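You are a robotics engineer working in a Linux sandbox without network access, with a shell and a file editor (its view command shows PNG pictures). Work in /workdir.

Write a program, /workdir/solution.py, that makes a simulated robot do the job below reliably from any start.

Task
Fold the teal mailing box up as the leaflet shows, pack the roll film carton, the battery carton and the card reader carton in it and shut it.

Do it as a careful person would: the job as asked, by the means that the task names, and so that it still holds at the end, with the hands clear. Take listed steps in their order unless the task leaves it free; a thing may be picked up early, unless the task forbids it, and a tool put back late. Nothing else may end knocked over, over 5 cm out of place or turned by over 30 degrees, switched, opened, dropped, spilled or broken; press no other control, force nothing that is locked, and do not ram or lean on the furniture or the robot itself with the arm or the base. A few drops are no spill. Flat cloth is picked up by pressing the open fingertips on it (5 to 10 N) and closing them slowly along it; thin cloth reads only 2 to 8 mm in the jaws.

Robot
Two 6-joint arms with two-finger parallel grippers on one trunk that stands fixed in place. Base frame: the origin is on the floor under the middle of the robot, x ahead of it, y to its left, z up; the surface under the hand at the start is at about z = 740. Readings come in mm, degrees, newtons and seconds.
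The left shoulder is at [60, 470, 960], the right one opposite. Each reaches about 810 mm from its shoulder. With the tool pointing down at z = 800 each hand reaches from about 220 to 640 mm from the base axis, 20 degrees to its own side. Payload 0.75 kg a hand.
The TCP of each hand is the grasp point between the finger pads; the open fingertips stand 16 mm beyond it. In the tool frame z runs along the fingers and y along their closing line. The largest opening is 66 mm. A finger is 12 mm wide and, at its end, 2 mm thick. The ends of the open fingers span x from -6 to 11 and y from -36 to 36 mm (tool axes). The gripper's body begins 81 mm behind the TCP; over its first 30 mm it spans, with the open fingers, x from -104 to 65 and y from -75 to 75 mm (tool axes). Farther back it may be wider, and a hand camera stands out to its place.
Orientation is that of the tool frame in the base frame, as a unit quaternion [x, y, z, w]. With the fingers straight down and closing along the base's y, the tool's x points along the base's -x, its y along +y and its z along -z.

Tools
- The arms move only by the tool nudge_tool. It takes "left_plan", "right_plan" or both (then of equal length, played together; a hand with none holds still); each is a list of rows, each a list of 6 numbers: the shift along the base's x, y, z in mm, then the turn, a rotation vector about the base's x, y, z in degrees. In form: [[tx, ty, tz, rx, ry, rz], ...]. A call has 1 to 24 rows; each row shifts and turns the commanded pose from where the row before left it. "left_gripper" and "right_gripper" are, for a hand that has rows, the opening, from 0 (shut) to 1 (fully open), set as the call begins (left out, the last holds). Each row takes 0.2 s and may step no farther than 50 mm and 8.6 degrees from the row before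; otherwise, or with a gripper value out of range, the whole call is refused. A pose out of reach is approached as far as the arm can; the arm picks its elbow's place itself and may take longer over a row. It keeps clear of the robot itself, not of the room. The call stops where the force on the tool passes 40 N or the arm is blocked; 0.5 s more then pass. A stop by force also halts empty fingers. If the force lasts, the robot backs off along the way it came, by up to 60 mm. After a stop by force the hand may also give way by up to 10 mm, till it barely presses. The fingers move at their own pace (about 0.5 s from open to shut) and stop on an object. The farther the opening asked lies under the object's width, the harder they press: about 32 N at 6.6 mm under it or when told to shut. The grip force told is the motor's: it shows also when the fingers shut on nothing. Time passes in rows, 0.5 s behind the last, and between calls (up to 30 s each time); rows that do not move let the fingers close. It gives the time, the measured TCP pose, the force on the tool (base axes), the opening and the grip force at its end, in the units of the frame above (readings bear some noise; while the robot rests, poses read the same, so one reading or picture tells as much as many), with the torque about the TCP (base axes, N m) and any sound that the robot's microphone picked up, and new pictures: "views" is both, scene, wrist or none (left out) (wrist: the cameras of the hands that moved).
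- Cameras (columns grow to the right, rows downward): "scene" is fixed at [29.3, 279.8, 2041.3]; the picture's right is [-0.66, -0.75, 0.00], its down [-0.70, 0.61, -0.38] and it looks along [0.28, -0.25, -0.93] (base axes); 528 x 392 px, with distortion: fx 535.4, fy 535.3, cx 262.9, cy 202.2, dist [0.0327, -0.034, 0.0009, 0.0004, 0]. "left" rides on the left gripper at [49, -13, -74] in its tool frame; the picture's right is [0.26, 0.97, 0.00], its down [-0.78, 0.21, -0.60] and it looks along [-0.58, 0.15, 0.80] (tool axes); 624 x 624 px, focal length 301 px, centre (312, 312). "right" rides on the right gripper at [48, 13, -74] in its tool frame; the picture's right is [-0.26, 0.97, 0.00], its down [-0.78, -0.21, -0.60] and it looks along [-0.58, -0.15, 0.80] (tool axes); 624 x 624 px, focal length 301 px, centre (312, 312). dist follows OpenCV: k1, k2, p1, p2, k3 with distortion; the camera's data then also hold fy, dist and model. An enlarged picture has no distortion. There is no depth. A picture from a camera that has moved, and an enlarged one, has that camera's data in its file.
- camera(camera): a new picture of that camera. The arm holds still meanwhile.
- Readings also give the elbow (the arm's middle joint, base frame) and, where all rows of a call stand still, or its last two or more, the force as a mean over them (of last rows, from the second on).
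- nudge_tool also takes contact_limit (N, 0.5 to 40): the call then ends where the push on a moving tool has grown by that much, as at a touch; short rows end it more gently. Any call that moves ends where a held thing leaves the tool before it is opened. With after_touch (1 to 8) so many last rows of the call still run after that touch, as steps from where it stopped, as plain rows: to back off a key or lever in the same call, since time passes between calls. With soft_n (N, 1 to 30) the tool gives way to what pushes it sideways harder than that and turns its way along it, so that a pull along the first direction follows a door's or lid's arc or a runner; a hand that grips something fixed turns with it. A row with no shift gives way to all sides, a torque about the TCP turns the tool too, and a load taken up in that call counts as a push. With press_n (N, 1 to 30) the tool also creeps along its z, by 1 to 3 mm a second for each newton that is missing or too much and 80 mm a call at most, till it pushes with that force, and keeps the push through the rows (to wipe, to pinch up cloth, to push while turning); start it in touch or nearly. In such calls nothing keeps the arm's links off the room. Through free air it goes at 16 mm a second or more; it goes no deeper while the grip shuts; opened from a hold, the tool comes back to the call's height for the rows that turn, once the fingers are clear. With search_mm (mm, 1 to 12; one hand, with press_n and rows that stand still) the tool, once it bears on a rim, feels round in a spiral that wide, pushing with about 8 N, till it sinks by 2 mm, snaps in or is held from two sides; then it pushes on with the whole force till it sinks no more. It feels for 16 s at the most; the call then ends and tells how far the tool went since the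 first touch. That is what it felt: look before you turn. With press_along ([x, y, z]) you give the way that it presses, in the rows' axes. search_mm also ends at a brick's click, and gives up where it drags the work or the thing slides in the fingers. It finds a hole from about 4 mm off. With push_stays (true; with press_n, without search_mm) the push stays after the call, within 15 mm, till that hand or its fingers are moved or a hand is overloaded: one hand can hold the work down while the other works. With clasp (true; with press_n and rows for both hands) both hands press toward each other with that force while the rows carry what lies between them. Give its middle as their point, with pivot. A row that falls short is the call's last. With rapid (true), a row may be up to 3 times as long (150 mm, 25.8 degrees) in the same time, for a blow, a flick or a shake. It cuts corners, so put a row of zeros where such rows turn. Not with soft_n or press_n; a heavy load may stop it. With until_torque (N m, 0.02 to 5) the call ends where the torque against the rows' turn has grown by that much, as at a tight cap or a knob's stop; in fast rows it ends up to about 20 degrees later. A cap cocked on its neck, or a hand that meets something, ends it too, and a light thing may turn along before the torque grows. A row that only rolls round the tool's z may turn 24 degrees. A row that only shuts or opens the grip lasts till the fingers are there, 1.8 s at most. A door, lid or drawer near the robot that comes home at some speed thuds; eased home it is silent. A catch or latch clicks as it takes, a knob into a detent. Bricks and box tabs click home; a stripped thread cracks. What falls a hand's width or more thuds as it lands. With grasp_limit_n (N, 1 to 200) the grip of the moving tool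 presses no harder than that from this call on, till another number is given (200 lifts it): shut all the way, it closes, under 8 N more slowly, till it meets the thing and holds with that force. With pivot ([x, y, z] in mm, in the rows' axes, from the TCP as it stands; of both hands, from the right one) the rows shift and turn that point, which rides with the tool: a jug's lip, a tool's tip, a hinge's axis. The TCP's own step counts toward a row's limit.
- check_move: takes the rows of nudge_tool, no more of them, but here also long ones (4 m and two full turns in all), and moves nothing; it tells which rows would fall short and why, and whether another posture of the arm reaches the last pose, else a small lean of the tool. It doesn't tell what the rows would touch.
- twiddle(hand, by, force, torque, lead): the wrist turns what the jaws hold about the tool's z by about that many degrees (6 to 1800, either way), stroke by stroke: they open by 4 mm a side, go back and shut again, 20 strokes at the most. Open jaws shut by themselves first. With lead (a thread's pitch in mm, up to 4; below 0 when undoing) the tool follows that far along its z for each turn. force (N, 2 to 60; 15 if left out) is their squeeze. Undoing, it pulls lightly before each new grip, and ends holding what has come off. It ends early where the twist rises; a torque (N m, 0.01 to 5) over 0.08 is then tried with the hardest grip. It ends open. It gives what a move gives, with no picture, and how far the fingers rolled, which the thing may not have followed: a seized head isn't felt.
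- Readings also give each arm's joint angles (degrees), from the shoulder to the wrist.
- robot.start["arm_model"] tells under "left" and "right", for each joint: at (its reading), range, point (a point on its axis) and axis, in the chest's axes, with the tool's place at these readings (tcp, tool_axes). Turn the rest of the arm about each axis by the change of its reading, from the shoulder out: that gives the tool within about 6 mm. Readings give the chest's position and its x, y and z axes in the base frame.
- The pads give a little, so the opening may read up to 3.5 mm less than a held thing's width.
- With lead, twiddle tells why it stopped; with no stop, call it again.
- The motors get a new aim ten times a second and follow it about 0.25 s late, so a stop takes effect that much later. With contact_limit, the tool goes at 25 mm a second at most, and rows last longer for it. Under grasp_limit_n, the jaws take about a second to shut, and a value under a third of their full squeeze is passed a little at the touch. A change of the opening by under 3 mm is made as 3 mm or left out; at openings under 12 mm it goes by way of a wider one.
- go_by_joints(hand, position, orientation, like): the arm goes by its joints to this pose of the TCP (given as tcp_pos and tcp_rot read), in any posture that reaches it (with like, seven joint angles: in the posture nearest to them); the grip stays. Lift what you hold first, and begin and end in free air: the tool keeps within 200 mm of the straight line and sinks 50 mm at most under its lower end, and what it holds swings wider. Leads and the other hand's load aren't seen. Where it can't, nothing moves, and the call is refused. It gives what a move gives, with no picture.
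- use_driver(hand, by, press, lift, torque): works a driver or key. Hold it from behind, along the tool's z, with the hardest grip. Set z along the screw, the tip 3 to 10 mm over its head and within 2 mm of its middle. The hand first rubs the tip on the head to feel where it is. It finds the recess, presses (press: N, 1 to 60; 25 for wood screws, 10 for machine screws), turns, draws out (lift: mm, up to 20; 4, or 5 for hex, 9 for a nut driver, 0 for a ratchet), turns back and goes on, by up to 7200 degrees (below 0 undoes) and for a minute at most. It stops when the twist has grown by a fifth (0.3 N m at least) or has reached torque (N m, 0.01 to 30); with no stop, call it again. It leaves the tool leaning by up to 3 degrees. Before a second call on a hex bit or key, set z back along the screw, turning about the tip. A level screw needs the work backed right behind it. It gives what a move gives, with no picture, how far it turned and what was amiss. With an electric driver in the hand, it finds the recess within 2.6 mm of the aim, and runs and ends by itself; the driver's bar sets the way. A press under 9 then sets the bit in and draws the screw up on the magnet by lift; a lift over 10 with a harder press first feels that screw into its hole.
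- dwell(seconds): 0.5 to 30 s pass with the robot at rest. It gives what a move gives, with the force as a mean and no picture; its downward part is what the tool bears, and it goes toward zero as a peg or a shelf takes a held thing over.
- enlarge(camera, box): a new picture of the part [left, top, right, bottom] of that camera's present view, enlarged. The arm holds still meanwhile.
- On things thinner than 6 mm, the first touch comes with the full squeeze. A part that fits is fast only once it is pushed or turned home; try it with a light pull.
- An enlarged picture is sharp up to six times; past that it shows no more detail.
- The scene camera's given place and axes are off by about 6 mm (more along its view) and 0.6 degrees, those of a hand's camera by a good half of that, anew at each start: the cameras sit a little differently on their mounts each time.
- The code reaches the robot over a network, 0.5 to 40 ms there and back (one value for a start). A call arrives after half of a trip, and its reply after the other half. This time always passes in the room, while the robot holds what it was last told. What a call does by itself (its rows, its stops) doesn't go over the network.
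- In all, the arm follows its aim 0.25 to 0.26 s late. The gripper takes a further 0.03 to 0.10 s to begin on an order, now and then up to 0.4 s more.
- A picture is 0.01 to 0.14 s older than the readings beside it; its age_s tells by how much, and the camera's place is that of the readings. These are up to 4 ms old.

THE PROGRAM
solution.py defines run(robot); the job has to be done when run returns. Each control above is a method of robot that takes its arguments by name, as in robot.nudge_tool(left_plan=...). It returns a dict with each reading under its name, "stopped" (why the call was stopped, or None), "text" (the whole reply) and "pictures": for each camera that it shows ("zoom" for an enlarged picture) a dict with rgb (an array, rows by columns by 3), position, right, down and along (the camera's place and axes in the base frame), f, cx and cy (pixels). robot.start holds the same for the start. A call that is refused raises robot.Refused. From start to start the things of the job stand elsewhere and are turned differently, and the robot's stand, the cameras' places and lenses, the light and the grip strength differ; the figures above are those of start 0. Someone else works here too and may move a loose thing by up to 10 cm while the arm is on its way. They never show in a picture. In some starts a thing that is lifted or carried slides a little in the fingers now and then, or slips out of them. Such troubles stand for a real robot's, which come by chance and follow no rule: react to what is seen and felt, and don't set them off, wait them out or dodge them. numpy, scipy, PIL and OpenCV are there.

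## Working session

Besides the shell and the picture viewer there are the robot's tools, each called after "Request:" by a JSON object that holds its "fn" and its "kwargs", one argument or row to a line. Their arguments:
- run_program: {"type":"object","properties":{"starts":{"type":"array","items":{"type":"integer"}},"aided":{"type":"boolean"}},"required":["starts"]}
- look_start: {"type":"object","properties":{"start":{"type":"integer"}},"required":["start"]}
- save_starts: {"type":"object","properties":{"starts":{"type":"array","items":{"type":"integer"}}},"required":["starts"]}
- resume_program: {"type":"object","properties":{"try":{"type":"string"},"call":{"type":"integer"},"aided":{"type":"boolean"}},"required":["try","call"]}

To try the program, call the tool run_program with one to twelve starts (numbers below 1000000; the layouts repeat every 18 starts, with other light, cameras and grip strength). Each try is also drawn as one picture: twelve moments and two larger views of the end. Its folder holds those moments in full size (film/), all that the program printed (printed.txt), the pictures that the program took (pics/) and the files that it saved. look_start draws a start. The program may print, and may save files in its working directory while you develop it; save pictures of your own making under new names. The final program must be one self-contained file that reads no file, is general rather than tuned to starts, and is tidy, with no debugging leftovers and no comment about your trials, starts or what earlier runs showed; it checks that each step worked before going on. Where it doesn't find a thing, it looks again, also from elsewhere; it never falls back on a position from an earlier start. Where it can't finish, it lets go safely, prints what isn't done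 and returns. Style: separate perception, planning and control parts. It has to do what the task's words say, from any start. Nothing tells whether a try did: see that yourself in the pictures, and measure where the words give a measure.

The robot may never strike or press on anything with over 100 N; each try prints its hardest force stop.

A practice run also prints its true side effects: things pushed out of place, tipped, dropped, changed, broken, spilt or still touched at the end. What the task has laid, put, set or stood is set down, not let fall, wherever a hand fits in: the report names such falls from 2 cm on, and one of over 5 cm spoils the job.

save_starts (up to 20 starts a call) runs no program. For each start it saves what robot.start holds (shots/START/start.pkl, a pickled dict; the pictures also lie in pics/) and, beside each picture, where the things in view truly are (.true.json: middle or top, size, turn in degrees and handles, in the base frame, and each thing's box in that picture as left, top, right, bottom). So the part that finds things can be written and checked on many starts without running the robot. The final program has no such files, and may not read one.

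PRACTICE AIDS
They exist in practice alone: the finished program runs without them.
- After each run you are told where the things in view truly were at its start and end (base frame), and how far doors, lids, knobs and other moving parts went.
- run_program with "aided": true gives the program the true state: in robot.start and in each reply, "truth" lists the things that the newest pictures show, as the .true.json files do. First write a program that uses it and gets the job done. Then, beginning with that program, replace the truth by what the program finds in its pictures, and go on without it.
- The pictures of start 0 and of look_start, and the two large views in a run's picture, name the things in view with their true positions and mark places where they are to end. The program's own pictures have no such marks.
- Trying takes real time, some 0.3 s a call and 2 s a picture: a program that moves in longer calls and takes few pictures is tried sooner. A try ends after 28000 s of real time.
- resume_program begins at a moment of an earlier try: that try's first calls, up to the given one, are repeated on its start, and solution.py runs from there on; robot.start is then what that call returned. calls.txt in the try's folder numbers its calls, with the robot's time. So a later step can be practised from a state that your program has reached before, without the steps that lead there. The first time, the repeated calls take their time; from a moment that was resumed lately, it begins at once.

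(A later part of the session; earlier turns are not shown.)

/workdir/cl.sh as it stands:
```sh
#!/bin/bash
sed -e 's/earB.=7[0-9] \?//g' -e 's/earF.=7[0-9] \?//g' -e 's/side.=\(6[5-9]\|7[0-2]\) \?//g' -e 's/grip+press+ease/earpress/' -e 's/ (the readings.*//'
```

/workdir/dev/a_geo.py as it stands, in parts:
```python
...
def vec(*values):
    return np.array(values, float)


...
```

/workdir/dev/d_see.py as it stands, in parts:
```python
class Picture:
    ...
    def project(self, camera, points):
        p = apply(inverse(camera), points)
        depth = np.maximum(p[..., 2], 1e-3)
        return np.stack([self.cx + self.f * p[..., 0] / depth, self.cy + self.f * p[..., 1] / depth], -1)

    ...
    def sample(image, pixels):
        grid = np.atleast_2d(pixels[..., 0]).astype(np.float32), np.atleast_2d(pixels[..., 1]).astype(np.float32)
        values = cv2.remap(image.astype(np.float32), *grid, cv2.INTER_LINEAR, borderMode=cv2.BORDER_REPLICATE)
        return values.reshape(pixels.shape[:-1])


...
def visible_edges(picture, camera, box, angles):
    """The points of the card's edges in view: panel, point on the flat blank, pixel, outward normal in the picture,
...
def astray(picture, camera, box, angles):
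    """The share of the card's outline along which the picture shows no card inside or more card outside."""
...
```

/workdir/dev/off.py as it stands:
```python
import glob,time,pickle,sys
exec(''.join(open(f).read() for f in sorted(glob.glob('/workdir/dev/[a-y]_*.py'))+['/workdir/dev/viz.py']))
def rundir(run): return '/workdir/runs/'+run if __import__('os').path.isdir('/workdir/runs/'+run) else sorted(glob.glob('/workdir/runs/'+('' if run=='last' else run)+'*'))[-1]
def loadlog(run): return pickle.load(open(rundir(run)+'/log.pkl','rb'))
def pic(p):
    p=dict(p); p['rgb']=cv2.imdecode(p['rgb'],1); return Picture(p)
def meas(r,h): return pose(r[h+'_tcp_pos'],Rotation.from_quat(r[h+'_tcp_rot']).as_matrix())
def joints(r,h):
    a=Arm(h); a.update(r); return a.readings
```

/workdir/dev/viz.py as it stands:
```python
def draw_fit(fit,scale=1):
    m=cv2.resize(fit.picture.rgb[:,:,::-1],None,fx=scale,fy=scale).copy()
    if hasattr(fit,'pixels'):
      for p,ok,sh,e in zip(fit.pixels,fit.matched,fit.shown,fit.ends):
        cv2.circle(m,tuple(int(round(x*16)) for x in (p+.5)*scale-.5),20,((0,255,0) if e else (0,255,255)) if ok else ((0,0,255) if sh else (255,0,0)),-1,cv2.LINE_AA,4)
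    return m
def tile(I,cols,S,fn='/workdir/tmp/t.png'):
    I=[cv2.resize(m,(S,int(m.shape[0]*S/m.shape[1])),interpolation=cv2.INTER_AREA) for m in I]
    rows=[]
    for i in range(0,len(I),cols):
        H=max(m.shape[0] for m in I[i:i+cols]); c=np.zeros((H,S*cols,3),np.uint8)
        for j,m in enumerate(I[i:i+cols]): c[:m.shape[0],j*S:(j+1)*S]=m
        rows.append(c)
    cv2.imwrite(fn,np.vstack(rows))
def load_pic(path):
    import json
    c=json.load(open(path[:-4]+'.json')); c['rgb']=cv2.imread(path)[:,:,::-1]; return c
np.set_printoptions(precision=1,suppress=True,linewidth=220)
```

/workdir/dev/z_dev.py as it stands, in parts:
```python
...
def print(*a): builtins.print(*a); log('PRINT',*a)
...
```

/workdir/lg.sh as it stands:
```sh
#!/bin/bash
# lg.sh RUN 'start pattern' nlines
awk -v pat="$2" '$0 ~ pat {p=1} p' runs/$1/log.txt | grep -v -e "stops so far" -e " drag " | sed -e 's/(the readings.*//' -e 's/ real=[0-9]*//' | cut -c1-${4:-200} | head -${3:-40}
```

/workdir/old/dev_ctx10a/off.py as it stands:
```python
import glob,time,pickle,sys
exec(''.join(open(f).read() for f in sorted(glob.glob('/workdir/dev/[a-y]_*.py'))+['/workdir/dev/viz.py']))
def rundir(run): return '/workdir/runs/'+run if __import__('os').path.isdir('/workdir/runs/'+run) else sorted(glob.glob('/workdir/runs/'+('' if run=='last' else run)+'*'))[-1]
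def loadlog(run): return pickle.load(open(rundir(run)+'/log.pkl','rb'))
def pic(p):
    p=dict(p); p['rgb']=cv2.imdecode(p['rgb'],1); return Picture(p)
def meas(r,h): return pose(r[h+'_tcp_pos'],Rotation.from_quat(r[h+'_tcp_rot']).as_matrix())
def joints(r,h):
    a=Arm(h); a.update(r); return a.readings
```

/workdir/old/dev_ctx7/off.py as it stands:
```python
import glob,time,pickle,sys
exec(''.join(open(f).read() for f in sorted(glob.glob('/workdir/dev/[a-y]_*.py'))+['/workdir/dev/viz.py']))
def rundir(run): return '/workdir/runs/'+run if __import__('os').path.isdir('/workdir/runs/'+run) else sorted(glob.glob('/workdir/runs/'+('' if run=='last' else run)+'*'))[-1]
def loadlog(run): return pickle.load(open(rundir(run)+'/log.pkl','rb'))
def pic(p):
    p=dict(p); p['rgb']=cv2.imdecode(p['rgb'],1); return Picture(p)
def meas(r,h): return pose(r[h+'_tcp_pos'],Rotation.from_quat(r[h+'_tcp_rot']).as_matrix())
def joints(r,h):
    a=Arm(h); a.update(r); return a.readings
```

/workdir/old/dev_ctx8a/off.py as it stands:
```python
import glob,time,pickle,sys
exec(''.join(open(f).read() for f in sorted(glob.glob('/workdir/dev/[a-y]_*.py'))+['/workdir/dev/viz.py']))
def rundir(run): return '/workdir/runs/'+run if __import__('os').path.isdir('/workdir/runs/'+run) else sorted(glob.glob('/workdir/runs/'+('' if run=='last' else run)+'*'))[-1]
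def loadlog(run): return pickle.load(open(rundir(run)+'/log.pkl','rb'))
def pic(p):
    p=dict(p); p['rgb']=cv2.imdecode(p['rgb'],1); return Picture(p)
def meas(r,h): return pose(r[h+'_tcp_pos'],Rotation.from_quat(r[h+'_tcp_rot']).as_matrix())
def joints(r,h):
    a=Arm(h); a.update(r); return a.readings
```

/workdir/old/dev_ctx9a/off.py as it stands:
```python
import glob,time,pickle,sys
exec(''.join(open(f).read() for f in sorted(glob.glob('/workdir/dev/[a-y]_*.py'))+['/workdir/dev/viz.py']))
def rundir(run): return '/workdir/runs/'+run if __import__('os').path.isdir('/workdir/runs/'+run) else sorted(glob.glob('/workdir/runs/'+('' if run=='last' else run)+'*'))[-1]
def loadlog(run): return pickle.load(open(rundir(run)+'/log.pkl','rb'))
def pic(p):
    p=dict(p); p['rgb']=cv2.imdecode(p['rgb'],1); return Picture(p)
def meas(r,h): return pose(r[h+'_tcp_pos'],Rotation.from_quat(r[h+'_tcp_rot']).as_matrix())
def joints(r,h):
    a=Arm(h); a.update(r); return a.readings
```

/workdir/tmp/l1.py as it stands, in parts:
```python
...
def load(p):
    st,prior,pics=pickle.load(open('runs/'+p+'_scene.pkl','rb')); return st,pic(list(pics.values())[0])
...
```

```bash
cd /workdir && ./lg.sh 054_start6 '== #70' 14 210; grep -h astray runs/054_start*/log.txt | awk '{print $3}' | sort -n | tr '\n' ' '; echo; grep -c astray runs/054_start*/log.txt; cat dev/d_see.py; ls runs/054_start6/pics | sed -n 20,34p
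```

```text
== #70 t=181 sliding the box 0 (array([395., 155.]), 7)
  #75 astray 0.41
PRINT While sliding the box: the box has been moved
  #78 fit 0.95 as 0.03 box [303.3 157. ] 4.7 sideR=71 | T 309 159 5 
== #78 t=203 sliding the box 0 (array([349.2, 156. ]), 6)
  #82 astray 0.32
PRINT While sliding the box: the box has been moved
  #85 fit 0.95 as 0.03 box [303.3 157. ] 4.7 sideR=71 | T 309 159 5 
== #85 t=222 sliding the box 0 (array([326.2, 156.5]), 5)
  #90 astray 0.34
PRINT While sliding the box: the box has been moved
  #93 fit 0.95 as 0.03 box [303.3 157. ] 4.7 sideR=71 | T 309 159 5 
== #93 t=243 lifting the left side wall 1
PRINT While lifting the left side wall: the hands find no way to share the work
0.16 0.16 0.16 0.16 0.16 0.16 0.16 0.17 0.17 0.17 0.18 0.18 0.18 0.20 0.21 0.28 0.32 0.34 0.41 0.41 
runs/054_start11/log.txt:5
runs/054_start13/log.txt:0
runs/054_start14/log.txt:8
runs/054_start2/log.txt:1
runs/054_start4/log.txt:0
runs/054_start6/log.txt:5
runs/054_start8/log.txt:1
runs/054_start9/log.txt:0
class Picture:
    """One picture, free of distortion, with the colour measures that the search for edges needs."""

    def __init__(self, data):
        rgb = np.ascontiguousarray(data["rgb"])
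        self.f, self.cx, self.cy = data["f"], data["cx"] - 0.5, data["cy"] - 0.5
        if data.get("dist") is not None:
            matrix = np.array([[self.f, 0, self.cx], [0, self.f, self.cy], [0, 0, 1]])
            rgb = cv2.undistort(rgb, matrix, np.array(data["dist"], float))
        axes = np.stack([data["right"], data["down"], data["along"]], 1)
        self.told_pose = pose(data["position"], Rotation.from_matrix(axes).as_matrix())
        self.rgb = rgb
        self.height, self.width = rgb.shape[:2]
        smooth = cv2.GaussianBlur(rgb.astype(np.float32), (0, 0), 0.7)
        r, g, b = cv2.split(smooth)
        self.grey = (r + g + b) / 3
        self.chroma = (g + b) / 2 - r
        self.tealness = self.chroma / (self.grey + 12)
        self.teal = self.tealness > 0.25
        self.card = cv2.morphologyEx(self.teal.astype(np.uint8), cv2.MORPH_CLOSE, disc(4))
        self.card_grey = np.percentile(self.grey[self.teal], 70) if self.teal.any() else 100.0
        dark = (self.tealness < 0.2) & (self.grey < 0.95 * self.card_grey)
        bulk = cv2.morphologyEx(dark.astype(np.uint8), cv2.MORPH_OPEN, disc(6))
        self.hidden = cv2.dilate(bulk, disc(3)) > 0

    def project(self, camera, points):
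        p = apply(inverse(camera), points)
        depth = np.maximum(p[..., 2], 1e-3)
        return np.stack([self.cx + self.f * p[..., 0] / depth, self.cy + self.f * p[..., 1] / depth], -1)

    def onto_level(self, camera, pixels, z):
        """Where the rays through these pixels meet the level z."""
        pixels = np.asarray(pixels, float)
        rays = np.stack([(pixels[..., 0] - self.cx) / self.f, (pixels[..., 1] - self.cy) / self.f,
                         np.ones(pixels.shape[:-1])], -1) @ camera[:3, :3].T
        return camera[:3, 3] + rays * ((z - camera[2, 3]) / rays[..., 2:])

    def holds(self, pixels, border=3):
        return ((pixels[..., 0] > border) & (pixels[..., 0] < self.width - 1 - border)
                & (pixels[..., 1] > border) & (pixels[..., 1] < self.height - 1 - border))

    @staticmethod
    def sample(image, pixels):
        grid = np.atleast_2d(pixels[..., 0]).astype(np.float32), np.atleast_2d(pixels[..., 1]).astype(np.float32)
        values = cv2.remap(image.astype(np.float32), *grid, cv2.INTER_LINEAR, borderMode=cv2.BORDER_REPLICATE)
        return values.reshape(pixels.shape[:-1])


def disc(radius):
    return cv2.getStructuringElement(cv2.MORPH_ELLIPSE, (2 * radius + 1, 2 * radius + 1))


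def first_card(poses, eye, points):
    """For the rays from the eye through the points: the fraction of the way at which each meets card first."""
    nearest = np.full(len(points), np.inf)
    for name, m in poses.items():
        back = inverse(m)
        e, p = apply(back, eye), apply(back, points)
        face = CARD if e[2] > CARD / 2 else 0.0
        s = (face - e[2]) / (p[:, 2] - e[2] + 1e-9)
        at = e[:2] + s[:, None] * (p[:, :2] - e[:2])
        outline = PANELS[name][3]
        near = np.flatnonzero((s > 0) & (at > outline.min(0)).all(1) & (at < outline.max(0)).all(1))
        hit = inside(outline, at[near])
        for slot in SLOTS if name == "base" else []:
            hit &= ~inside(slot, at[near])
        nearest[near[hit]] = np.minimum(nearest[near[hit]], s[near[hit]])
    return nearest


def visible_edges(picture, camera, box, angles):
    """The points of the card's edges in view: panel, point on the flat blank, pixel, outward normal in the picture,
    whether the card's colour ends there, and whether that is the outline of all the card. A crease counts as
    an edge only on that outline."""
    poses = {name: box @ m for name, m in panel_poses(angles).items()}
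    eye, parts = camera[:3, 3], []
    for name, (points, normals, cut) in EDGES.items():
        m = poses[name]
        e = apply(inverse(m), eye)
        p = np.c_[points, np.full(len(points), CARD if e[2] > CARD / 2 else 0.0)]
        n = np.c_[normals, np.zeros(len(points))]
        distance = np.linalg.norm(e - p, axis=1)
        rim = ((e - p) * n).sum(1) / distance * CARD * picture.f / distance
        keep = (abs(e[2] - CARD / 2) / distance > 0.06) & (name not in covered(angles))
        parts.append([a[keep] for a in (np.full(len(p), name), p, apply(m, p), n @ m[:3, :3].T,
                                        np.cross(n, EZ) @ m[:3, :3].T, rim, cut)])
    names, local, world, outward, along, rim, cut = map(np.concatenate, zip(*parts))
    pixels = picture.project(camera, world)
    tangent = picture.project(camera, world + 0.1 * along) - pixels
    normal = np.c_[tangent[:, 1], -tangent[:, 0]] / (np.linalg.norm(tangent, axis=1)[:, None] + 1e-9)
    normal *= np.sign(((picture.project(camera, world + 0.1 * outward) - pixels) * normal).sum(1))[:, None]
    depth = np.maximum(apply(inverse(camera), world)[:, 2], 1.0)
    sideways = (normal @ camera[:3, :2].T) * (depth / picture.f)[:, None]
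    alone, outline = (np.isinf(first_card(poses, eye, world + gap * sideways)) for gap in (2.5, 8))
    outline &= alone
    keep = picture.holds(pixels) & (depth > 20) & (cut | outline) & (first_card(poses, eye, world) > 1 - 1.5 / depth)
    return [a[keep] for a in (names, local, pixels, normal, alone | (rim > 1.5), outline)]


def astray(picture, camera, box, angles):
    """The share of the card's outline along which the picture shows no card inside or more card outside."""
    _, _, pixels, normal, _, outline = visible_edges(picture, camera, box, angles)
    if outline.sum() < 20:
        return 1.0
    pixels, normal = pixels[outline], normal[outline]
    inner, outer = (np.max([picture.sample(picture.card, pixels + gap * normal) for gap in gaps], 0) > 0.5
                    for gaps in ((-4, -8), (8,)))
    shown = picture.sample(picture.hidden, pixels - 8 * normal) == 0
    wrong = shown & ~inner | outer
    return wrong.sum() / max((shown | wrong).sum(), 40)


def edge_candidates(picture, pixels, normal, ends, outline, reach, count=3):
    """Offsets along the normals (px) at which the card's face seems to end; NaN where there is none."""
    steps = np.arange(-reach - 3, reach + 4)
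    line = pixels[:, None] + steps[None, :, None] * normal[:, None]
    side = np.c_[normal[:, 1], -normal[:, 0]][:, None]
    chroma, grey, tealness = (sum(picture.sample(image, line + k * side) for k in (-1.5, 0, 1.5)) / 3
                              for image in (picture.chroma, picture.grey, picture.tealness))
    blocked = (picture.sample(picture.hidden, line) > 0) | ~picture.holds(line, 1)
    fall = (chroma[:, 1:-3] - chroma[:, 3:-1]) / (np.maximum(chroma[:, :-4], 0) + 10)
    step = np.abs(grey[:, 1:-3] - grey[:, 3:-1]) / (grey[:, 2:-2] + 10)
    valid = (tealness[:, :-4] > 0.25) & ~blocked[:, 2:-2] & ~blocked[:, 4:]
    valid &= ~outline[:, None] | (picture.sample(picture.card, line[:, 2:-2] + 6 * normal[:, None]) < 0.5)
    sharp = np.where(ends[:, None], chroma[:, 1:-3] - chroma[:, 3:-1], np.abs(grey[:, 1:-3] - grey[:, 3:-1]))
    score = np.where(ends[:, None], fall / 0.16, np.where(tealness[:, 4:] > 0.25, step / 0.07, 0))
    left, middle, right = sharp[:, :-2], sharp[:, 1:-1], sharp[:, 2:]
    peak = (middle >= left) & (middle > right) & valid[:, 1:-1] & (score[:, 1:-1] > 1)
    offset = steps[3:-3] + np.clip(0.5 * (left - right) / np.minimum(left - 2 * middle + right, -1e-6), -0.5, 0.5)
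    order = np.argsort(np.where(peak, np.abs(offset), np.inf), 1)[:, :count]
    return np.take_along_axis(np.where(peak, offset, np.nan), order, 1)


def ancestors(name):
    return [] if name == "base" else [name] + ancestors(PANELS[name][0])


class Fit:
    """Fits the card's model to a picture. The unknowns are a shift and turn of the camera (in its own axes),
    a shift and turn of the box (in its own axes), and the angles of the creases."""

    def __init__(self, picture, camera, box, angles, spread):
        self.picture, self.start = picture, (camera, box, dict(angles))
        self.prior = np.linalg.inv(spread + 1e-8 * np.eye(len(spread)))
        self.x = np.zeros(12 + len(CREASES))
        self.information = np.zeros_like(self.prior)

    def state(self):
        camera, box, angles = self.start
        x = self.x
        return (camera @ pose(x[:3], turn(x[3:6])), box @ pose(x[6:9], turn(x[9:12])),
                {name: angles.get(name, 0.0) + x[12 + i] for i, name in enumerate(CREASES)})

    def linearise(self, names, local, normal):
        camera, box, angles = self.state()
        poses = {name: box @ m for name, m in panel_poses(angles).items()}
        world = np.zeros_like(local)
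        for name in set(names):
            world[names == name] = apply(poses[name], local[names == name])
        p = apply(inverse(camera), world)
        pull = np.c_[normal, -(normal * p[:, :2]).sum(1) / p[:, 2]] * (self.picture.f / p[:, 2:])
        pull_world = pull @ camera[:3, :3].T
        jacobian = np.zeros((len(p), len(self.x)))
        jacobian[:, :3] = -pull
        jacobian[:, 3:6] = -np.radians(np.cross(p, pull))
        jacobian[:, 6:9] = pull_world @ box[:3, :3]
        jacobian[:, 9:12] = np.radians(np.cross(world - box[:3, 3], pull_world) @ box[:3, :3])
        for name in set(names):
            rows = names == name
            for crease in ancestors(name):
                _, point, axis, _ = PANELS[crease]
                arm = world[rows] - apply(poses[crease], point)
                jacobian[rows, 12 + CREASES.index(crease)] = np.radians(
                    np.cross(arm, pull_world[rows]) @ (poses[crease][:3, :3] @ axis))
        return self.picture.project(camera, world), jacobian

    def run(self, reaches=(16, 8, 4)):
        for reach in reaches:
            names, local, origin, normal, ends, outline = visible_edges(self.picture, *self.state())
            self.names, self.matched, self.shown = names, np.zeros(len(names), bool), np.zeros(len(names), bool)
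            if len(names) < 10:
                return self
            found = edge_candidates(self.picture, origin, normal, ends, outline, reach)
            for scale in reach * vec(0.6, 0.45, 0.3, 0.25):
                pixels, jacobian = self.linearise(names, local, normal)
                misses = np.nan_to_num(found - ((pixels - origin) * normal).sum(1)[:, None], nan=1e3)
                miss = misses[np.arange(len(misses)), np.abs(misses).argmin(1)]
                weight = np.where(ends, 1.0, 0.5) / (1 + (miss / scale) ** 2) ** 2 / (1.0 + scale) ** 2
                self.information = jacobian.T @ (weight[:, None] * jacobian)
                self.x += np.linalg.solve(self.information + self.prior,
                                          jacobian.T @ (weight * miss) - self.prior @ self.x)
            self.pixels, self.miss, self.ends = pixels, miss, ends
            self.shown = self.picture.sample(self.picture.hidden, pixels) == 0
            self.matched = (np.abs(miss) < 1.5) & self.shown
        return self

    def spread(self):
        return np.linalg.inv(self.information + self.prior)

    def share(self, *panels):
        """The share of the edges in plain view that were found where the model has them."""
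        rows = self.shown & (np.isin(self.names, panels) if panels else True)
        return (self.matched & rows).sum() / max(rows.sum(), 8)

    def score(self, *panels):
        """How many more points of the edges in plain view were found than missed."""
        rows = self.shown & (np.isin(self.names, panels) if panels else True)
        return 2 * (self.matched & rows).sum() - rows.sum()


011_left.png
012_left.json
012_left.png
015_right.json
015_right.png
017_right.json
017_right.png
018_right.json
018_right.png
020_right.json
020_right.png
021_right.json
021_right.png
023_right.json
023_right.png
```

```bash
cd /workdir && cat > tmp/c1.py <<'E'
exec(open('dev/off.py').read())
C=loadlog('054_start6'); st=pickle.load(open('runs/054_start6/ck/070.pkl','rb'))
ims=[]
for n in (75,82):
    p=pic(C[n-1][2]['pictures']['zoom']); box,an=st['world']['box'],st['world']['angles']; cam=st['cam']
    _, _, pixels, normal, _, outline = visible_edges(p, cam, box, an)
    pixels, normal = pixels[outline], normal[outline]
    inner, outer = (np.max([p.sample(p.card, pixels + g * normal) for g in gaps], 0) > 0.5 for gaps in ((-4, -8), (8,)))
    shown = p.sample(p.hidden, pixels - 8 * normal) == 0
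    im=p.rgb.copy(); im[p.hidden]=im[p.hidden]//2+np.array([60,0,0],'u1')
    for q,i,o,s in zip(pixels,inner,outer,shown): cv2.circle(im,tuple(int(v) for v in q),2,(255,255,0) if o else (255,0,0) if s and not i else (0,255,0) if s else (0,0,255),-1)
    ims+= [p.rgb,im]; print(p.rgb.shape,astray(p,cam,box,an))
h=min(i.shape[0] for i in ims)
cv2.imwrite('tmp/t.png',cv2.resize(np.hstack([i[:h] for i in ims[:2]])[:,:,::-1],None,fx=.8,fy=.8))
E
python3 tmp/c1.py
```

```text
(393, 528, 3) 0.4117647058823529
(393, 528, 3) 0.3153846153846154
```

View /workdir/tmp/t.png

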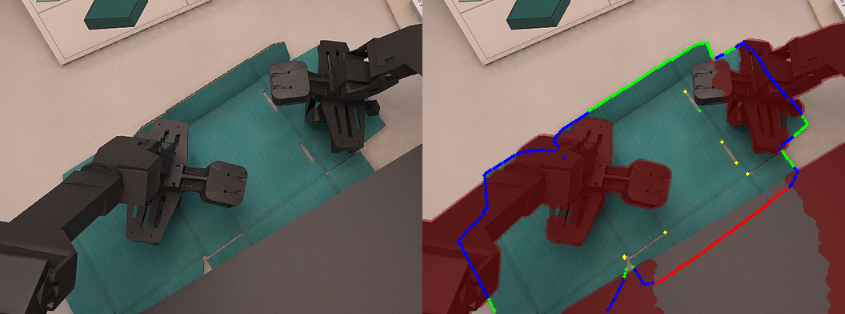

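```bash
cd /workdir && cat > tmp/c2.py <<'E'
exec(open('dev/off.py').read())
ims=[]
for s in (2,4,6,8,9,11,13,14):
    C=loadlog(f'054_start{s}'); f=sorted(glob.glob(f'runs/054_start{s}/ck/*.pkl'))[3]; st=pickle.load(open(f,'rb'))
    n=st['n']
    while 'zoom' not in (C[n-1][2].get('pictures') or {}): n-=1
    p=pic(C[n-1][2]['pictures']['zoom']); cam=st['cam']; im=p.rgb.copy()
    for x,col in((178,(255,0,0)),(186,(0,0,255))):
        for y in range(-100,500,12):
            q=p.project(cam,vec(x,y,845)); cv2.circle(im,tuple(int(v) for v in q),1,col,-1)
    ims.append(cv2.resize(im,(400,300)))
cv2.imwrite('tmp/t.png',np.vstack([np.hstack(ims[:4]),np.hstack(ims[4:])])[:,:,::-1])
E
python3 tmp/c2.py
```

```text
(no output)
```

View /workdir/tmp/t.png

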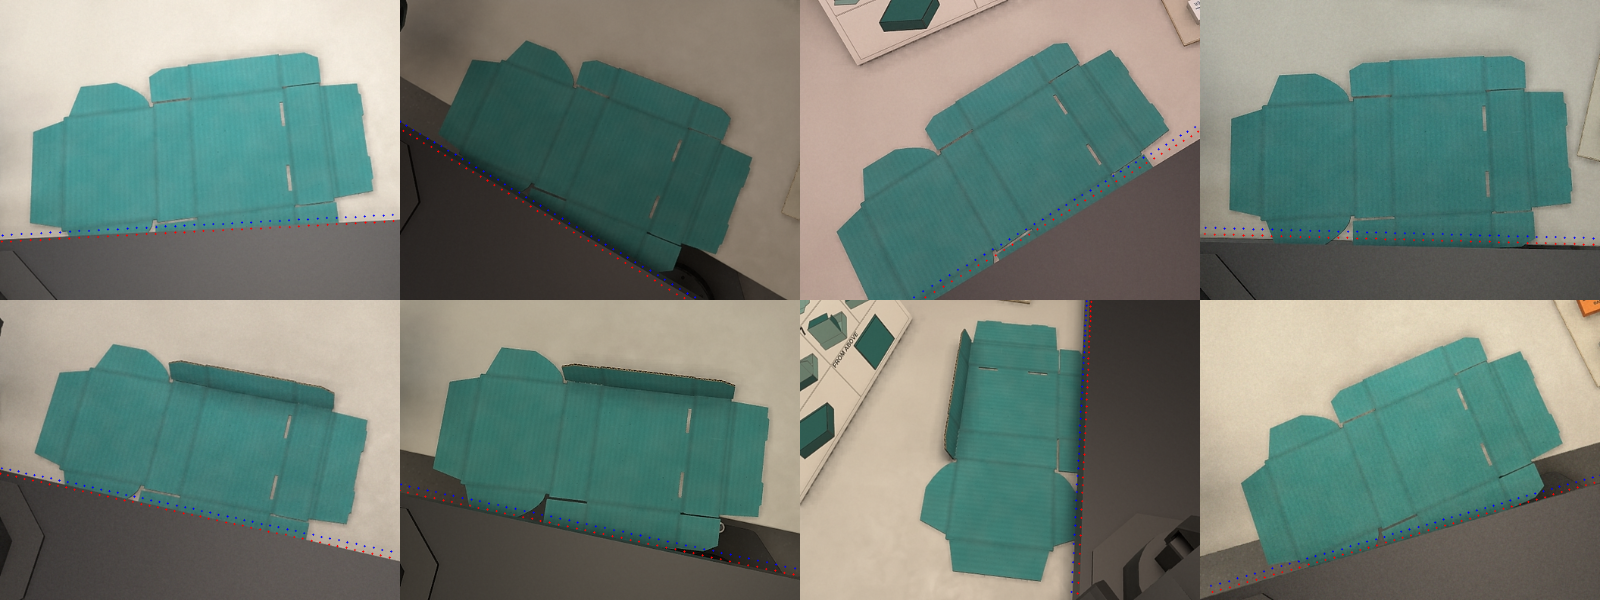

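```bash
cd /workdir && ./lg.sh 054_start6 '== #273' 26 200 | ./cl.sh; echo; ./lg.sh 054_start8 'lifting the left wing 1' 12 200 | ./cl.sh; echo; grep -E ' fit |^==' runs/054_start14/log.txt | sed -n '/#320/,/#472/p' | ./cl.sh | cut -c1-230
```

```text
== #273 t=659 creasing the inner wall 1
  worth 12.2
  #276 press L[-5 31 4] e[-5 1 -0] F[4 -3 18] o0.0 T 326 120 -6 
  #277 press_harder L[-5 31 4] e[-5 1 -0] F[1 -2 21] o0.0 T 326 120 -6 
  #279 press R[0 -183 11] e[1 6 5] F[-6 -22 6] o0.0 T 326 120 -6 inner=16 
  #280 !! stopped in row 10 (right hand): the force on the tool passed its limit at 40 N 
  #280 fold R[1 -167 35] e[3 -33 -6] F[4 6 4] o0.0 T 327 123 -6 inner=44 top=3
PRINT While creasing the inner wall: a move was cut short: stopped in row 10 (right hand): the force on the tool passed its limit at 40 N 
  #285 fit 0.90 as 0.01 box [321.3 125.3] -5.5 top=3 inner=22 earBL=92 | T 327 127 -5 
== #285 t=683 sliding the box 0 (array([320., 110.]), -10)
  #294 fit 0.91 as 0.01 box [318.3 111.7] -8.4 top=2 inner=22 earBL=92 | T 324 113 -8 
== #294 t=707 creasing the inner wall 2
  worth 11.7
  #297 press L[-1 31 3] e[-1 1 -0] F[2 -2 19] o0.0 T 324 113 -8 
  #298 press_harder L[-1 31 3] e[-1 1 -0] F[2 -0 26] o0.0 T 324 113 -8 
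  #300 press R[-1 -181 15] e[0 7 9] F[-3 -17 3] o0.0 T 324 114 -8 inner=27 
  #301 fold R[-3 -135 34] e[-1 -1 -7] F[-4 -16 6] o0.0 T 324 114 -8 inner=94 top=6
  #302 ease R[-1 -190 34] e[1 1 -0] F[4 12 -4] o0.0 T 324 114 -8 inner=46 
  #305 fit 0.91 as 0.02 box [319.6 111.6] -8.3 top=6 inner=41 sideL=73 earBL=92 | T 325 113 -8 
== #305 t=732 raising the front wall 1
  worth 5.9
  #308 press L[-2 16 5] e[-2 0 -0] F[3 -1 19] o0.0 T 325 113 -8 inner=46 
  #309 press_harder L[-2 16 4] e[-2 1 -0] F[1 -1 27] o0.0 T 325 113 -8 inner=46 
  #311 grip+lift+ease R[-1 -152 21] e[-1 -3 -1] F[-3 -8 4] o36.0 T 325 113 -8 inner=46 
  #312 grip+lift+ease R[-0 -145 24] e[-0 4 2] F[-1 -0 4] o2.2 T 325 113 -8 inner=58 top=2
  #313 grip+lift+ease R[-1 -127 59] e[-1 0 -1] F[5 14 -3] o1.9 T 325 113 -8 front=31 inner=47 

== #351 t=805 lifting the left wing 1
  worth 15.2
  #354 press L[-106 206 4] e[1 -4 1] F[1 -3 35] o56.8 T 350 58 -19 inner=95 earFL=90 sideL=89 wingR=91 sideR=89
  #355 !! stopped in row 1 (left hand): the force on the tool passed its limit at 40 N 
  #355 pinch L[-108 207 4] e[-5 -4 1] F[-3 -0 5] o53.6 T 350 59 -19 inner=95 earFL=90 sideL=89 wingR=91 sideR=89
PRINT While lifting the left wing: a move was cut short: stopped in row 1 (left hand): the force on the tool passed its limit at 40 N 
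  #356  L[-105 207 5] e[2 0 1] F[1 1 2] o65.6 T 350 58 -20 inner=95 earFL=90 sideL=89 wingR=91 sideR=89
  #361 fit 0.87 as 0.02 box [345.2  58.3] -19.2 front=87 top=88 inner=92 sideL=89 earFL=90 sideR=89 wingR=92 earFR=90 | T 350 58 -20 wingR=91
== #361 t=819 lifting the left wing 2
  worth 15.3
  #364 press L[-109 207 2] e[-2 0 1] F[-3 1 22] o55.6 T 350 58 -20 inner=95 earFL=90 sideL=89 wingR=91 sideR=89
  #365 pinch L[-105 207 2] e[-2 -0 1] F[-11 1 27] o46.0 T 349 59 -20 inner=95 earFL=90 sideL=89 wingR=91 sideR=89

  #320 fit 0.80 as 0.01 box [328.  123.4] -9.4 front=89 top=55 inner=80 sideL=90 earFL=90 sideR=89 earFR=90 | T 330 126 -10 
== #320 t=692 real=878 sliding the box 0 (array([320., 110.]), -10)
  #328 fit 0.78 as 0.03 box [321.9 111. ] -9.3 front=89 top=55 inner=80 sideL=90 earFL=90 sideR=89 earFR=90 | T 324 113 -9 
== #328 t=714 real=899 locking the inner wall 3
  #331 fit 0.90 as 0.03 box [321.9 111. ] -9.3 front=88 top=95 inner=85 sideL=91 earFL=90 sideR=89 earFR=90 | T 324 113 -9 
== #331 t=717 real=903 sliding the box 0 (array([335.,  50.]), 10)
  #341 fit 0.83 as 0.02 box [335.1  51.7] 9.8 front=87 top=95 inner=85 sideL=91 earFL=90 sideR=89 earFR=90 | T 337 54 10 
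== #341 t=740 real=923 lifting the right wing 1
  #350 fit 0.86 as 0.02 box [329.4  47.4] 11.5 front=87 top=96 inner=85 sideL=91 earFL=90 sideR=89 wingR=8 earFR=90 | T 331 50 11 wingR=16
== #350 t=759 real=946 folding the right wing 1
  #361 fit 0.86 as 0.02 box [329.2  47.3] 11.7 front=87 top=97 inner=84 sideL=91 earFL=90 sideR=89 wingR=92 earFR=90 | T 331 50 11 wingR=92
== #361 t=787 real=982 sliding the box 0 (array([345.,  60.]), -20)
  #371 fit 0.87 as 0.16 box [346.9  57.8] -19.8 front=87 top=97 inner=83 earFL=90 sideR=89 wingR=92 earFR=90 | T 348 60 -20 wingR=91
== #371 t=809 real=1004 lifting the left wing 1
  #380 fit 0.83 as 0.11 box [350.9  50.6] -22.6 front=87 top=98 inner=82 sideL=82 wingL=15 earFL=90 sideR=89 wingR=91 earFR=90 | T 352 53 -23 wingL=15 wingR=91
== #380 t=830 real=1028 folding the left wing 1
  #391 fit 0.78 as 0.12 box [350.8  50.1] -23.3 front=87 top=99 inner=82 sideL=82 wingL=91 earFL=90 sideR=89 wingR=92 earFR=90 | T 352 52 -24 wingL=92 wingR=91
== #391 t=858 real=1058 sliding the box 0 (array([330.,  43.]), 0)
  #400 fit 0.77 as 0.17 box [331.6  42.7] -0.4 front=87 top=99 inner=81 sideL=82 earFL=90 sideR=89 wingR=92 earFR=90 | T 333 45 -1 wingL=92 wingR=91
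  #402 fit 0.77 as 0.18 box [331.7  42.8] -0.4 front=87 top=99 inner=81 sideL=82 earFL=90 sideR=89 wingR=92 earFR=90 | T 333 45 -1 wingL=92 wingR=91
  #404 fit 0.76 as 0.03 box [331.9  43.1] -0.4 front=88 top=100 inner=83 sideL=85 wingL=90 earFL=90 sideR=90 wingR=92 earFR=90 | T 333 45 -1 earFL=90 wingL=92 sideL=89 wingR=91 sideR=89 top=82
== #404 t=884 real=1090 lifting the lid flap 1
  #413 fit 0.85 as 0.06 box [334.1  34.9] 0.2 front=87 top=100 inner=81 flap=9 sideL=85 earFL=90 sideR=89 wingR=91 earFR=90 | T 335 37 0 wingL=91 flap=8 wingR=91
== #413 t=902 real=1115 sliding the box 0 (array([345.,  60.]), -20)
  #423 fit 0.69 as 0.03 box [349.5  59. ] -18.9 front=87 top=100 inner=80 flap=8 sideL=87 wingL=81 earFL=90 sideR=93 wingR=93 earFR=90 | T 347 62 -20 wingL=91 flap=8 wingR=91
== #423 t=924 real=1143 lifting the left wing 2
  #432 fit 0.70 as 0.03 box [351.3  59.8] -18.2 front=87 top=100 inner=80 flap=8 sideL=87 wingL=81 earFL=90 sideR=93 wingR=93 earFR=90 | T 349 63 -19 wingL=91 flap=8 wingR=91
== #432 t=942 real=1168 folding the left wing 2
  #443 fit 0.80 as 0.04 box [347.6  60.4] -18.9 front=87 top=101 inner=79 flap=8 sideL=88 wingL=96 earFL=90 sideR=89 wingR=92 earFR=90 | T 349 63 -19 wingL=96 flap=8 wingR=91
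== #443 t=969 real=1198 sliding the box 0 (array([330.,  43.]), 0)
  #453 fit 0.77 as 0.01 box [332.5  42.6] -0.4 front=87 top=102 inner=79 flap=8 sideL=88 wingL=95 earFL=90 sideR=91 wingR=92 earFR=90 | T 332 45 -1 wingL=96 flap=8 wingR=91
== #453 t=991 real=1221 lifting the lid flap 2
  #462 fit 0.76 as 0.02 box [333.6  32.4] -0.4 front=87 top=102 inner=79 flap=22 sideL=88 wingL=95 earFL=90 sideR=91 wingR=92 earFR=90 | T 332 35 -1 wingL=96 flap=26 wingR=91
== #462 t=1008 real=1246 folding the lid flap 1
  #472 fit 0.77 as 0.02 box [334.   32.4] -0.3 front=87 top=102 inner=78 flap=52 sideL=88 wingL=95 earFL=90 sideR=92 wingR=92 earFR=90 | T 333 35 -1 wingL=96 flap=53 wingR=91
```

```bash
cd /workdir && cat dev/e_find.py dev/viz.py; python3 tile.py 054_start14 3 520 fits/320.jpg fits/331.jpg fits/371.jpg fits/400.jpg fits/413.jpg fits/423.jpg; cat tile.py
```

```text
def silhouette(picture, camera, box, angles, origin, scale, size):
    """The card as the camera sees it, drawn on a map of the table."""
    mask = np.zeros((size, size), np.uint8)
    eye = camera[:3, 3]
    for name, m in panel_poses(angles).items():
        outline = PANELS[name][3]
        p = apply(box @ m, np.c_[outline, np.full(len(outline), CARD / 2)])
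        p = eye + (p - eye) * (box[2, 3] - eye[2]) / (p[:, 2:] - eye[2])
        cv2.fillPoly(mask, [np.round((p[:, 1::-1] - origin[::-1]) / scale * 16).astype(np.int32)], 1, shift=4)
    return mask


def table_map(picture, camera, image, z, low, high, scale):
    """An image resampled onto the level z; rows run along x and columns along y. Also tells what is in view."""
    x, y = np.meshgrid(np.arange(low[0], high[0], scale), np.arange(low[1], high[1], scale), indexing="ij")
    points = np.stack([x, y, np.full(x.shape, z)], -1)
    pixels = picture.project(camera, points).astype(np.float32)
    values = cv2.remap(image.astype(np.float32), pixels[..., 0], pixels[..., 1], cv2.INTER_LINEAR)
    return values, picture.holds(pixels, 0)


def search_box(picture, camera, shapes, z, yaws, scale=4.0, half=340.0):
    """Of several sets of angles, the one with which the card's silhouette covers the teal in the picture best,
    and the card's pose on the table for it."""
    low, high = vec(170, -200) - half, vec(620, 400) + half
    evidence = np.where(picture.teal, 1.0, np.where(picture.hidden, 0.0, -1.0))
    evidence, in_view = table_map(picture, camera, evidence, z, low, high, scale)
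    evidence *= in_view
    middle, best = vec(380, 100), (-np.inf,)
    for angles, yaw in product(shapes, yaws):
        shape = silhouette(picture, camera, flat_pose(*middle, yaw, z), angles, middle - half, scale,
                           int(2 * half / scale))
        template = 2.0 * shape - cv2.dilate(shape, disc(2))
        _, score, _, (column, row) = cv2.minMaxLoc(
            cv2.matchTemplate(evidence, template.astype(np.float32), cv2.TM_CCORR))
        if score > best[0]:
            best = score, angles, flat_pose(*(low + half + scale * vec(row, column)), yaw, z)
    return best[1:]


def spread_of(camera=(0, 0), box=(0, 0), lift=(0, 0), **angles):
    """Covariance for a Fit from the deviations of the camera (mm, degrees), of the box along the table,
    of the box off the table, and of the creases."""
    sigma = np.r_[[camera[0]] * 3, [camera[1]] * 3, box[0], box[0], lift[0], lift[1], lift[1], box[1],
                  [angles.get(name, 0.0) for name in CREASES]]
    return np.diag(sigma ** 2)


COVER_GUESSES = [dict(back=back, lid=lid) for back in (0, 14, 28, 42, 56, 70, 86) for lid in (0, 16, 32, 48, 64, 80)]
GUESSES = [
    [dict(front=front, top=top, inner=inner) for front, top, inner in
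     ((0, 0, 0), (18, 8, 0), (3, 28, 3), (8, 14, 40), (25, 25, 50), (45, 30, 58), (62, 45, 68), (85, 60, 85), (90, 85, 95))],
    *([{name: angle} for angle in (0, 25, 50, 72, 95)] for name in CREASES if name.startswith("side")),
    *([{name: angle} for angle in (0, 22, 45, 68, 92, 115)] for name in CREASES if name.startswith(("ear", "wing", "flap"))),
]


def best_fit(picture, camera, sureness, box, angles, creased, doubtful):
    """Fits the box near a pose and angles. Panels that are doubtful or don't show where they were expected are
    tried at all their likely angles. Only the `creased` ones may be bent; `sureness` is that of the camera."""
    def fitted(box, angles, slack, loose, reaches):
        spread = spread_of(sureness, slack, (0.3, 0.2), **{name: 15.0 if name in loose else 3.0 for name in creased})
        return Fit(picture, camera, box, angles, spread).run(reaches)

    fit = fitted(box, angles, (10, 4), doubtful, (32, 16, 8, 4))
    for guesses in GUESSES:
        names = set(guesses[0])
        _, box, angles = fit.state()
        if names & set(doubtful) - set(covered(angles)) or names & set(creased) and fit.score(*names) < -12:
            rival = max((fitted(box, {**angles, **guess}, (2, 1), names, (16, 8, 4)) for guess in guesses), key=Fit.score)
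            if rival.score() > fit.score() + 6:
                fit = rival
    return fit


def nominal_mount(hand):
    s = -1 if hand == "left" else 1
    axes = np.array([[-0.2562 * s, 0.9666, 0], [-0.776, -0.206 * s, -0.596], [-0.5763, -0.1526 * s, 0.8028]])
    return pose((48.8, 12.85 * s, -73.05), Rotation.from_matrix(axes.T).as_matrix())


class ArmModel:
    """How an arm and its camera truly stand for given joint readings."""

    PRIOR = np.r_[0.7, 0.5, 0.5, 3, 3, 3, [3] * 3, [0.3] * 3, 3, 3, 1.5]

    def __init__(self, hand, errors=np.zeros(15)):
        self.errors = errors
        self.offset = errors[:6]
        self.mount = nominal_mount(hand) @ pose(errors[6:9], turn(errors[9:12]))
        self.kin = Kinematics(hand)
        self.kin.shoulder = self.kin.shoulder + errors[12:]

    def camera(self, readings):
        return self.kin.forward(readings + self.offset) @ self.mount


def calibrate(sightings, box):
    """Fits both arms' errors and the blank's pose to sightings (hand, joint readings, camera pose in the
    blank's frame, its covariance). Returns the arms' models and the blank's pose."""
    noise = np.diag(vec(0.3, 0.3, 0.3, 0.07, 0.07, 0.07) ** 2)
    weights = [np.linalg.cholesky(np.linalg.inv(0.1 * s[3] + noise)).T for s in sightings]
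    prior = np.r_[ArmModel.PRIOR, ArmModel.PRIOR, 15, 15, 2, 3]

    def unpack(x):
        models = {hand: ArmModel(hand, x[15 * i:15 * i + 15]) for i, hand in enumerate(HANDS)}
        return models, box @ pose(x[30:33], turn(EZ * x[33]))

    def misfits(x):
        models, blank = unpack(x)
        gaps = [inverse(blank @ seen) @ models[hand].camera(readings) for hand, readings, seen, _ in sightings]
        return np.array([w @ np.r_[gap[:3, 3], rotvec(gap)] for w, gap in zip(weights, gaps)])

    x = least_squares(lambda x: np.r_[misfits(x).ravel(), x / prior], np.zeros(len(prior)), x_scale=prior,
                      loss="soft_l1", f_scale=2.0, ftol=1e-4).x
    return unpack(x)


def draw_fit(fit,scale=1):
    m=cv2.resize(fit.picture.rgb[:,:,::-1],None,fx=scale,fy=scale).copy()
    if hasattr(fit,'pixels'):
      for p,ok,sh,e in zip(fit.pixels,fit.matched,fit.shown,fit.ends):
        cv2.circle(m,tuple(int(round(x*16)) for x in (p+.5)*scale-.5),20,((0,255,0) if e else (0,255,255)) if ok else ((0,0,255) if sh else (255,0,0)),-1,cv2.LINE_AA,4)
    return m
def tile(I,cols,S,fn='/workdir/tmp/t.png'):
    I=[cv2.resize(m,(S,int(m.shape[0]*S/m.shape[1])),interpolation=cv2.INTER_AREA) for m in I]
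    rows=[]
    for i in range(0,len(I),cols):
        H=max(m.shape[0] for m in I[i:i+cols]); c=np.zeros((H,S*cols,3),np.uint8)
        for j,m in enumerate(I[i:i+cols]): c[:m.shape[0],j*S:(j+1)*S]=m
        rows.append(c)
    cv2.imwrite(fn,np.vstack(rows))
def load_pic(path):
    import json
    c=json.load(open(path[:-4]+'.json')); c['rgb']=cv2.imread(path)[:,:,::-1]; return c
np.set_printoptions(precision=1,suppress=True,linewidth=220)
/workdir/runs/054_start14 6
import sys,cv2,numpy as np,glob,os
# usage: tile.py run cols size names...
run=sorted(glob.glob('/workdir/runs/*'))[-1] if sys.argv[1]=='last' else glob.glob('/workdir/runs/'+sys.argv[1]+'*')[0]
cols=int(sys.argv[2]); S=int(sys.argv[3]); F=[]
for n in sys.argv[4:]:
    F+=sorted(glob.glob(run+'/'+(n if '/' in n or n.endswith('g') else 'pics/'+n+'*.png')))
I=[cv2.imread(f) for f in F]
I=[cv2.resize(m,(S,int(m.shape[0]*S/m.shape[1])),interpolation=cv2.INTER_AREA) for m in I]
rows=[]
for i in range(0,len(I),cols):
    H=max(m.shape[0] for m in I[i:i+cols]); c=np.zeros((H,S*cols,3),np.uint8)
    for j,m in enumerate(I[i:i+cols]):
        c[:m.shape[0],j*S:(j+1)*S]=m; cv2.putText(c,os.path.basename(F[i+j])[:-4],(j*S+4,16),0,0.5,(0,255,255),1,cv2.LINE_AA)
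    rows.append(c)
cv2.imwrite('/workdir/tmp/t.png',np.vstack(rows)); print(run,len(F))
```

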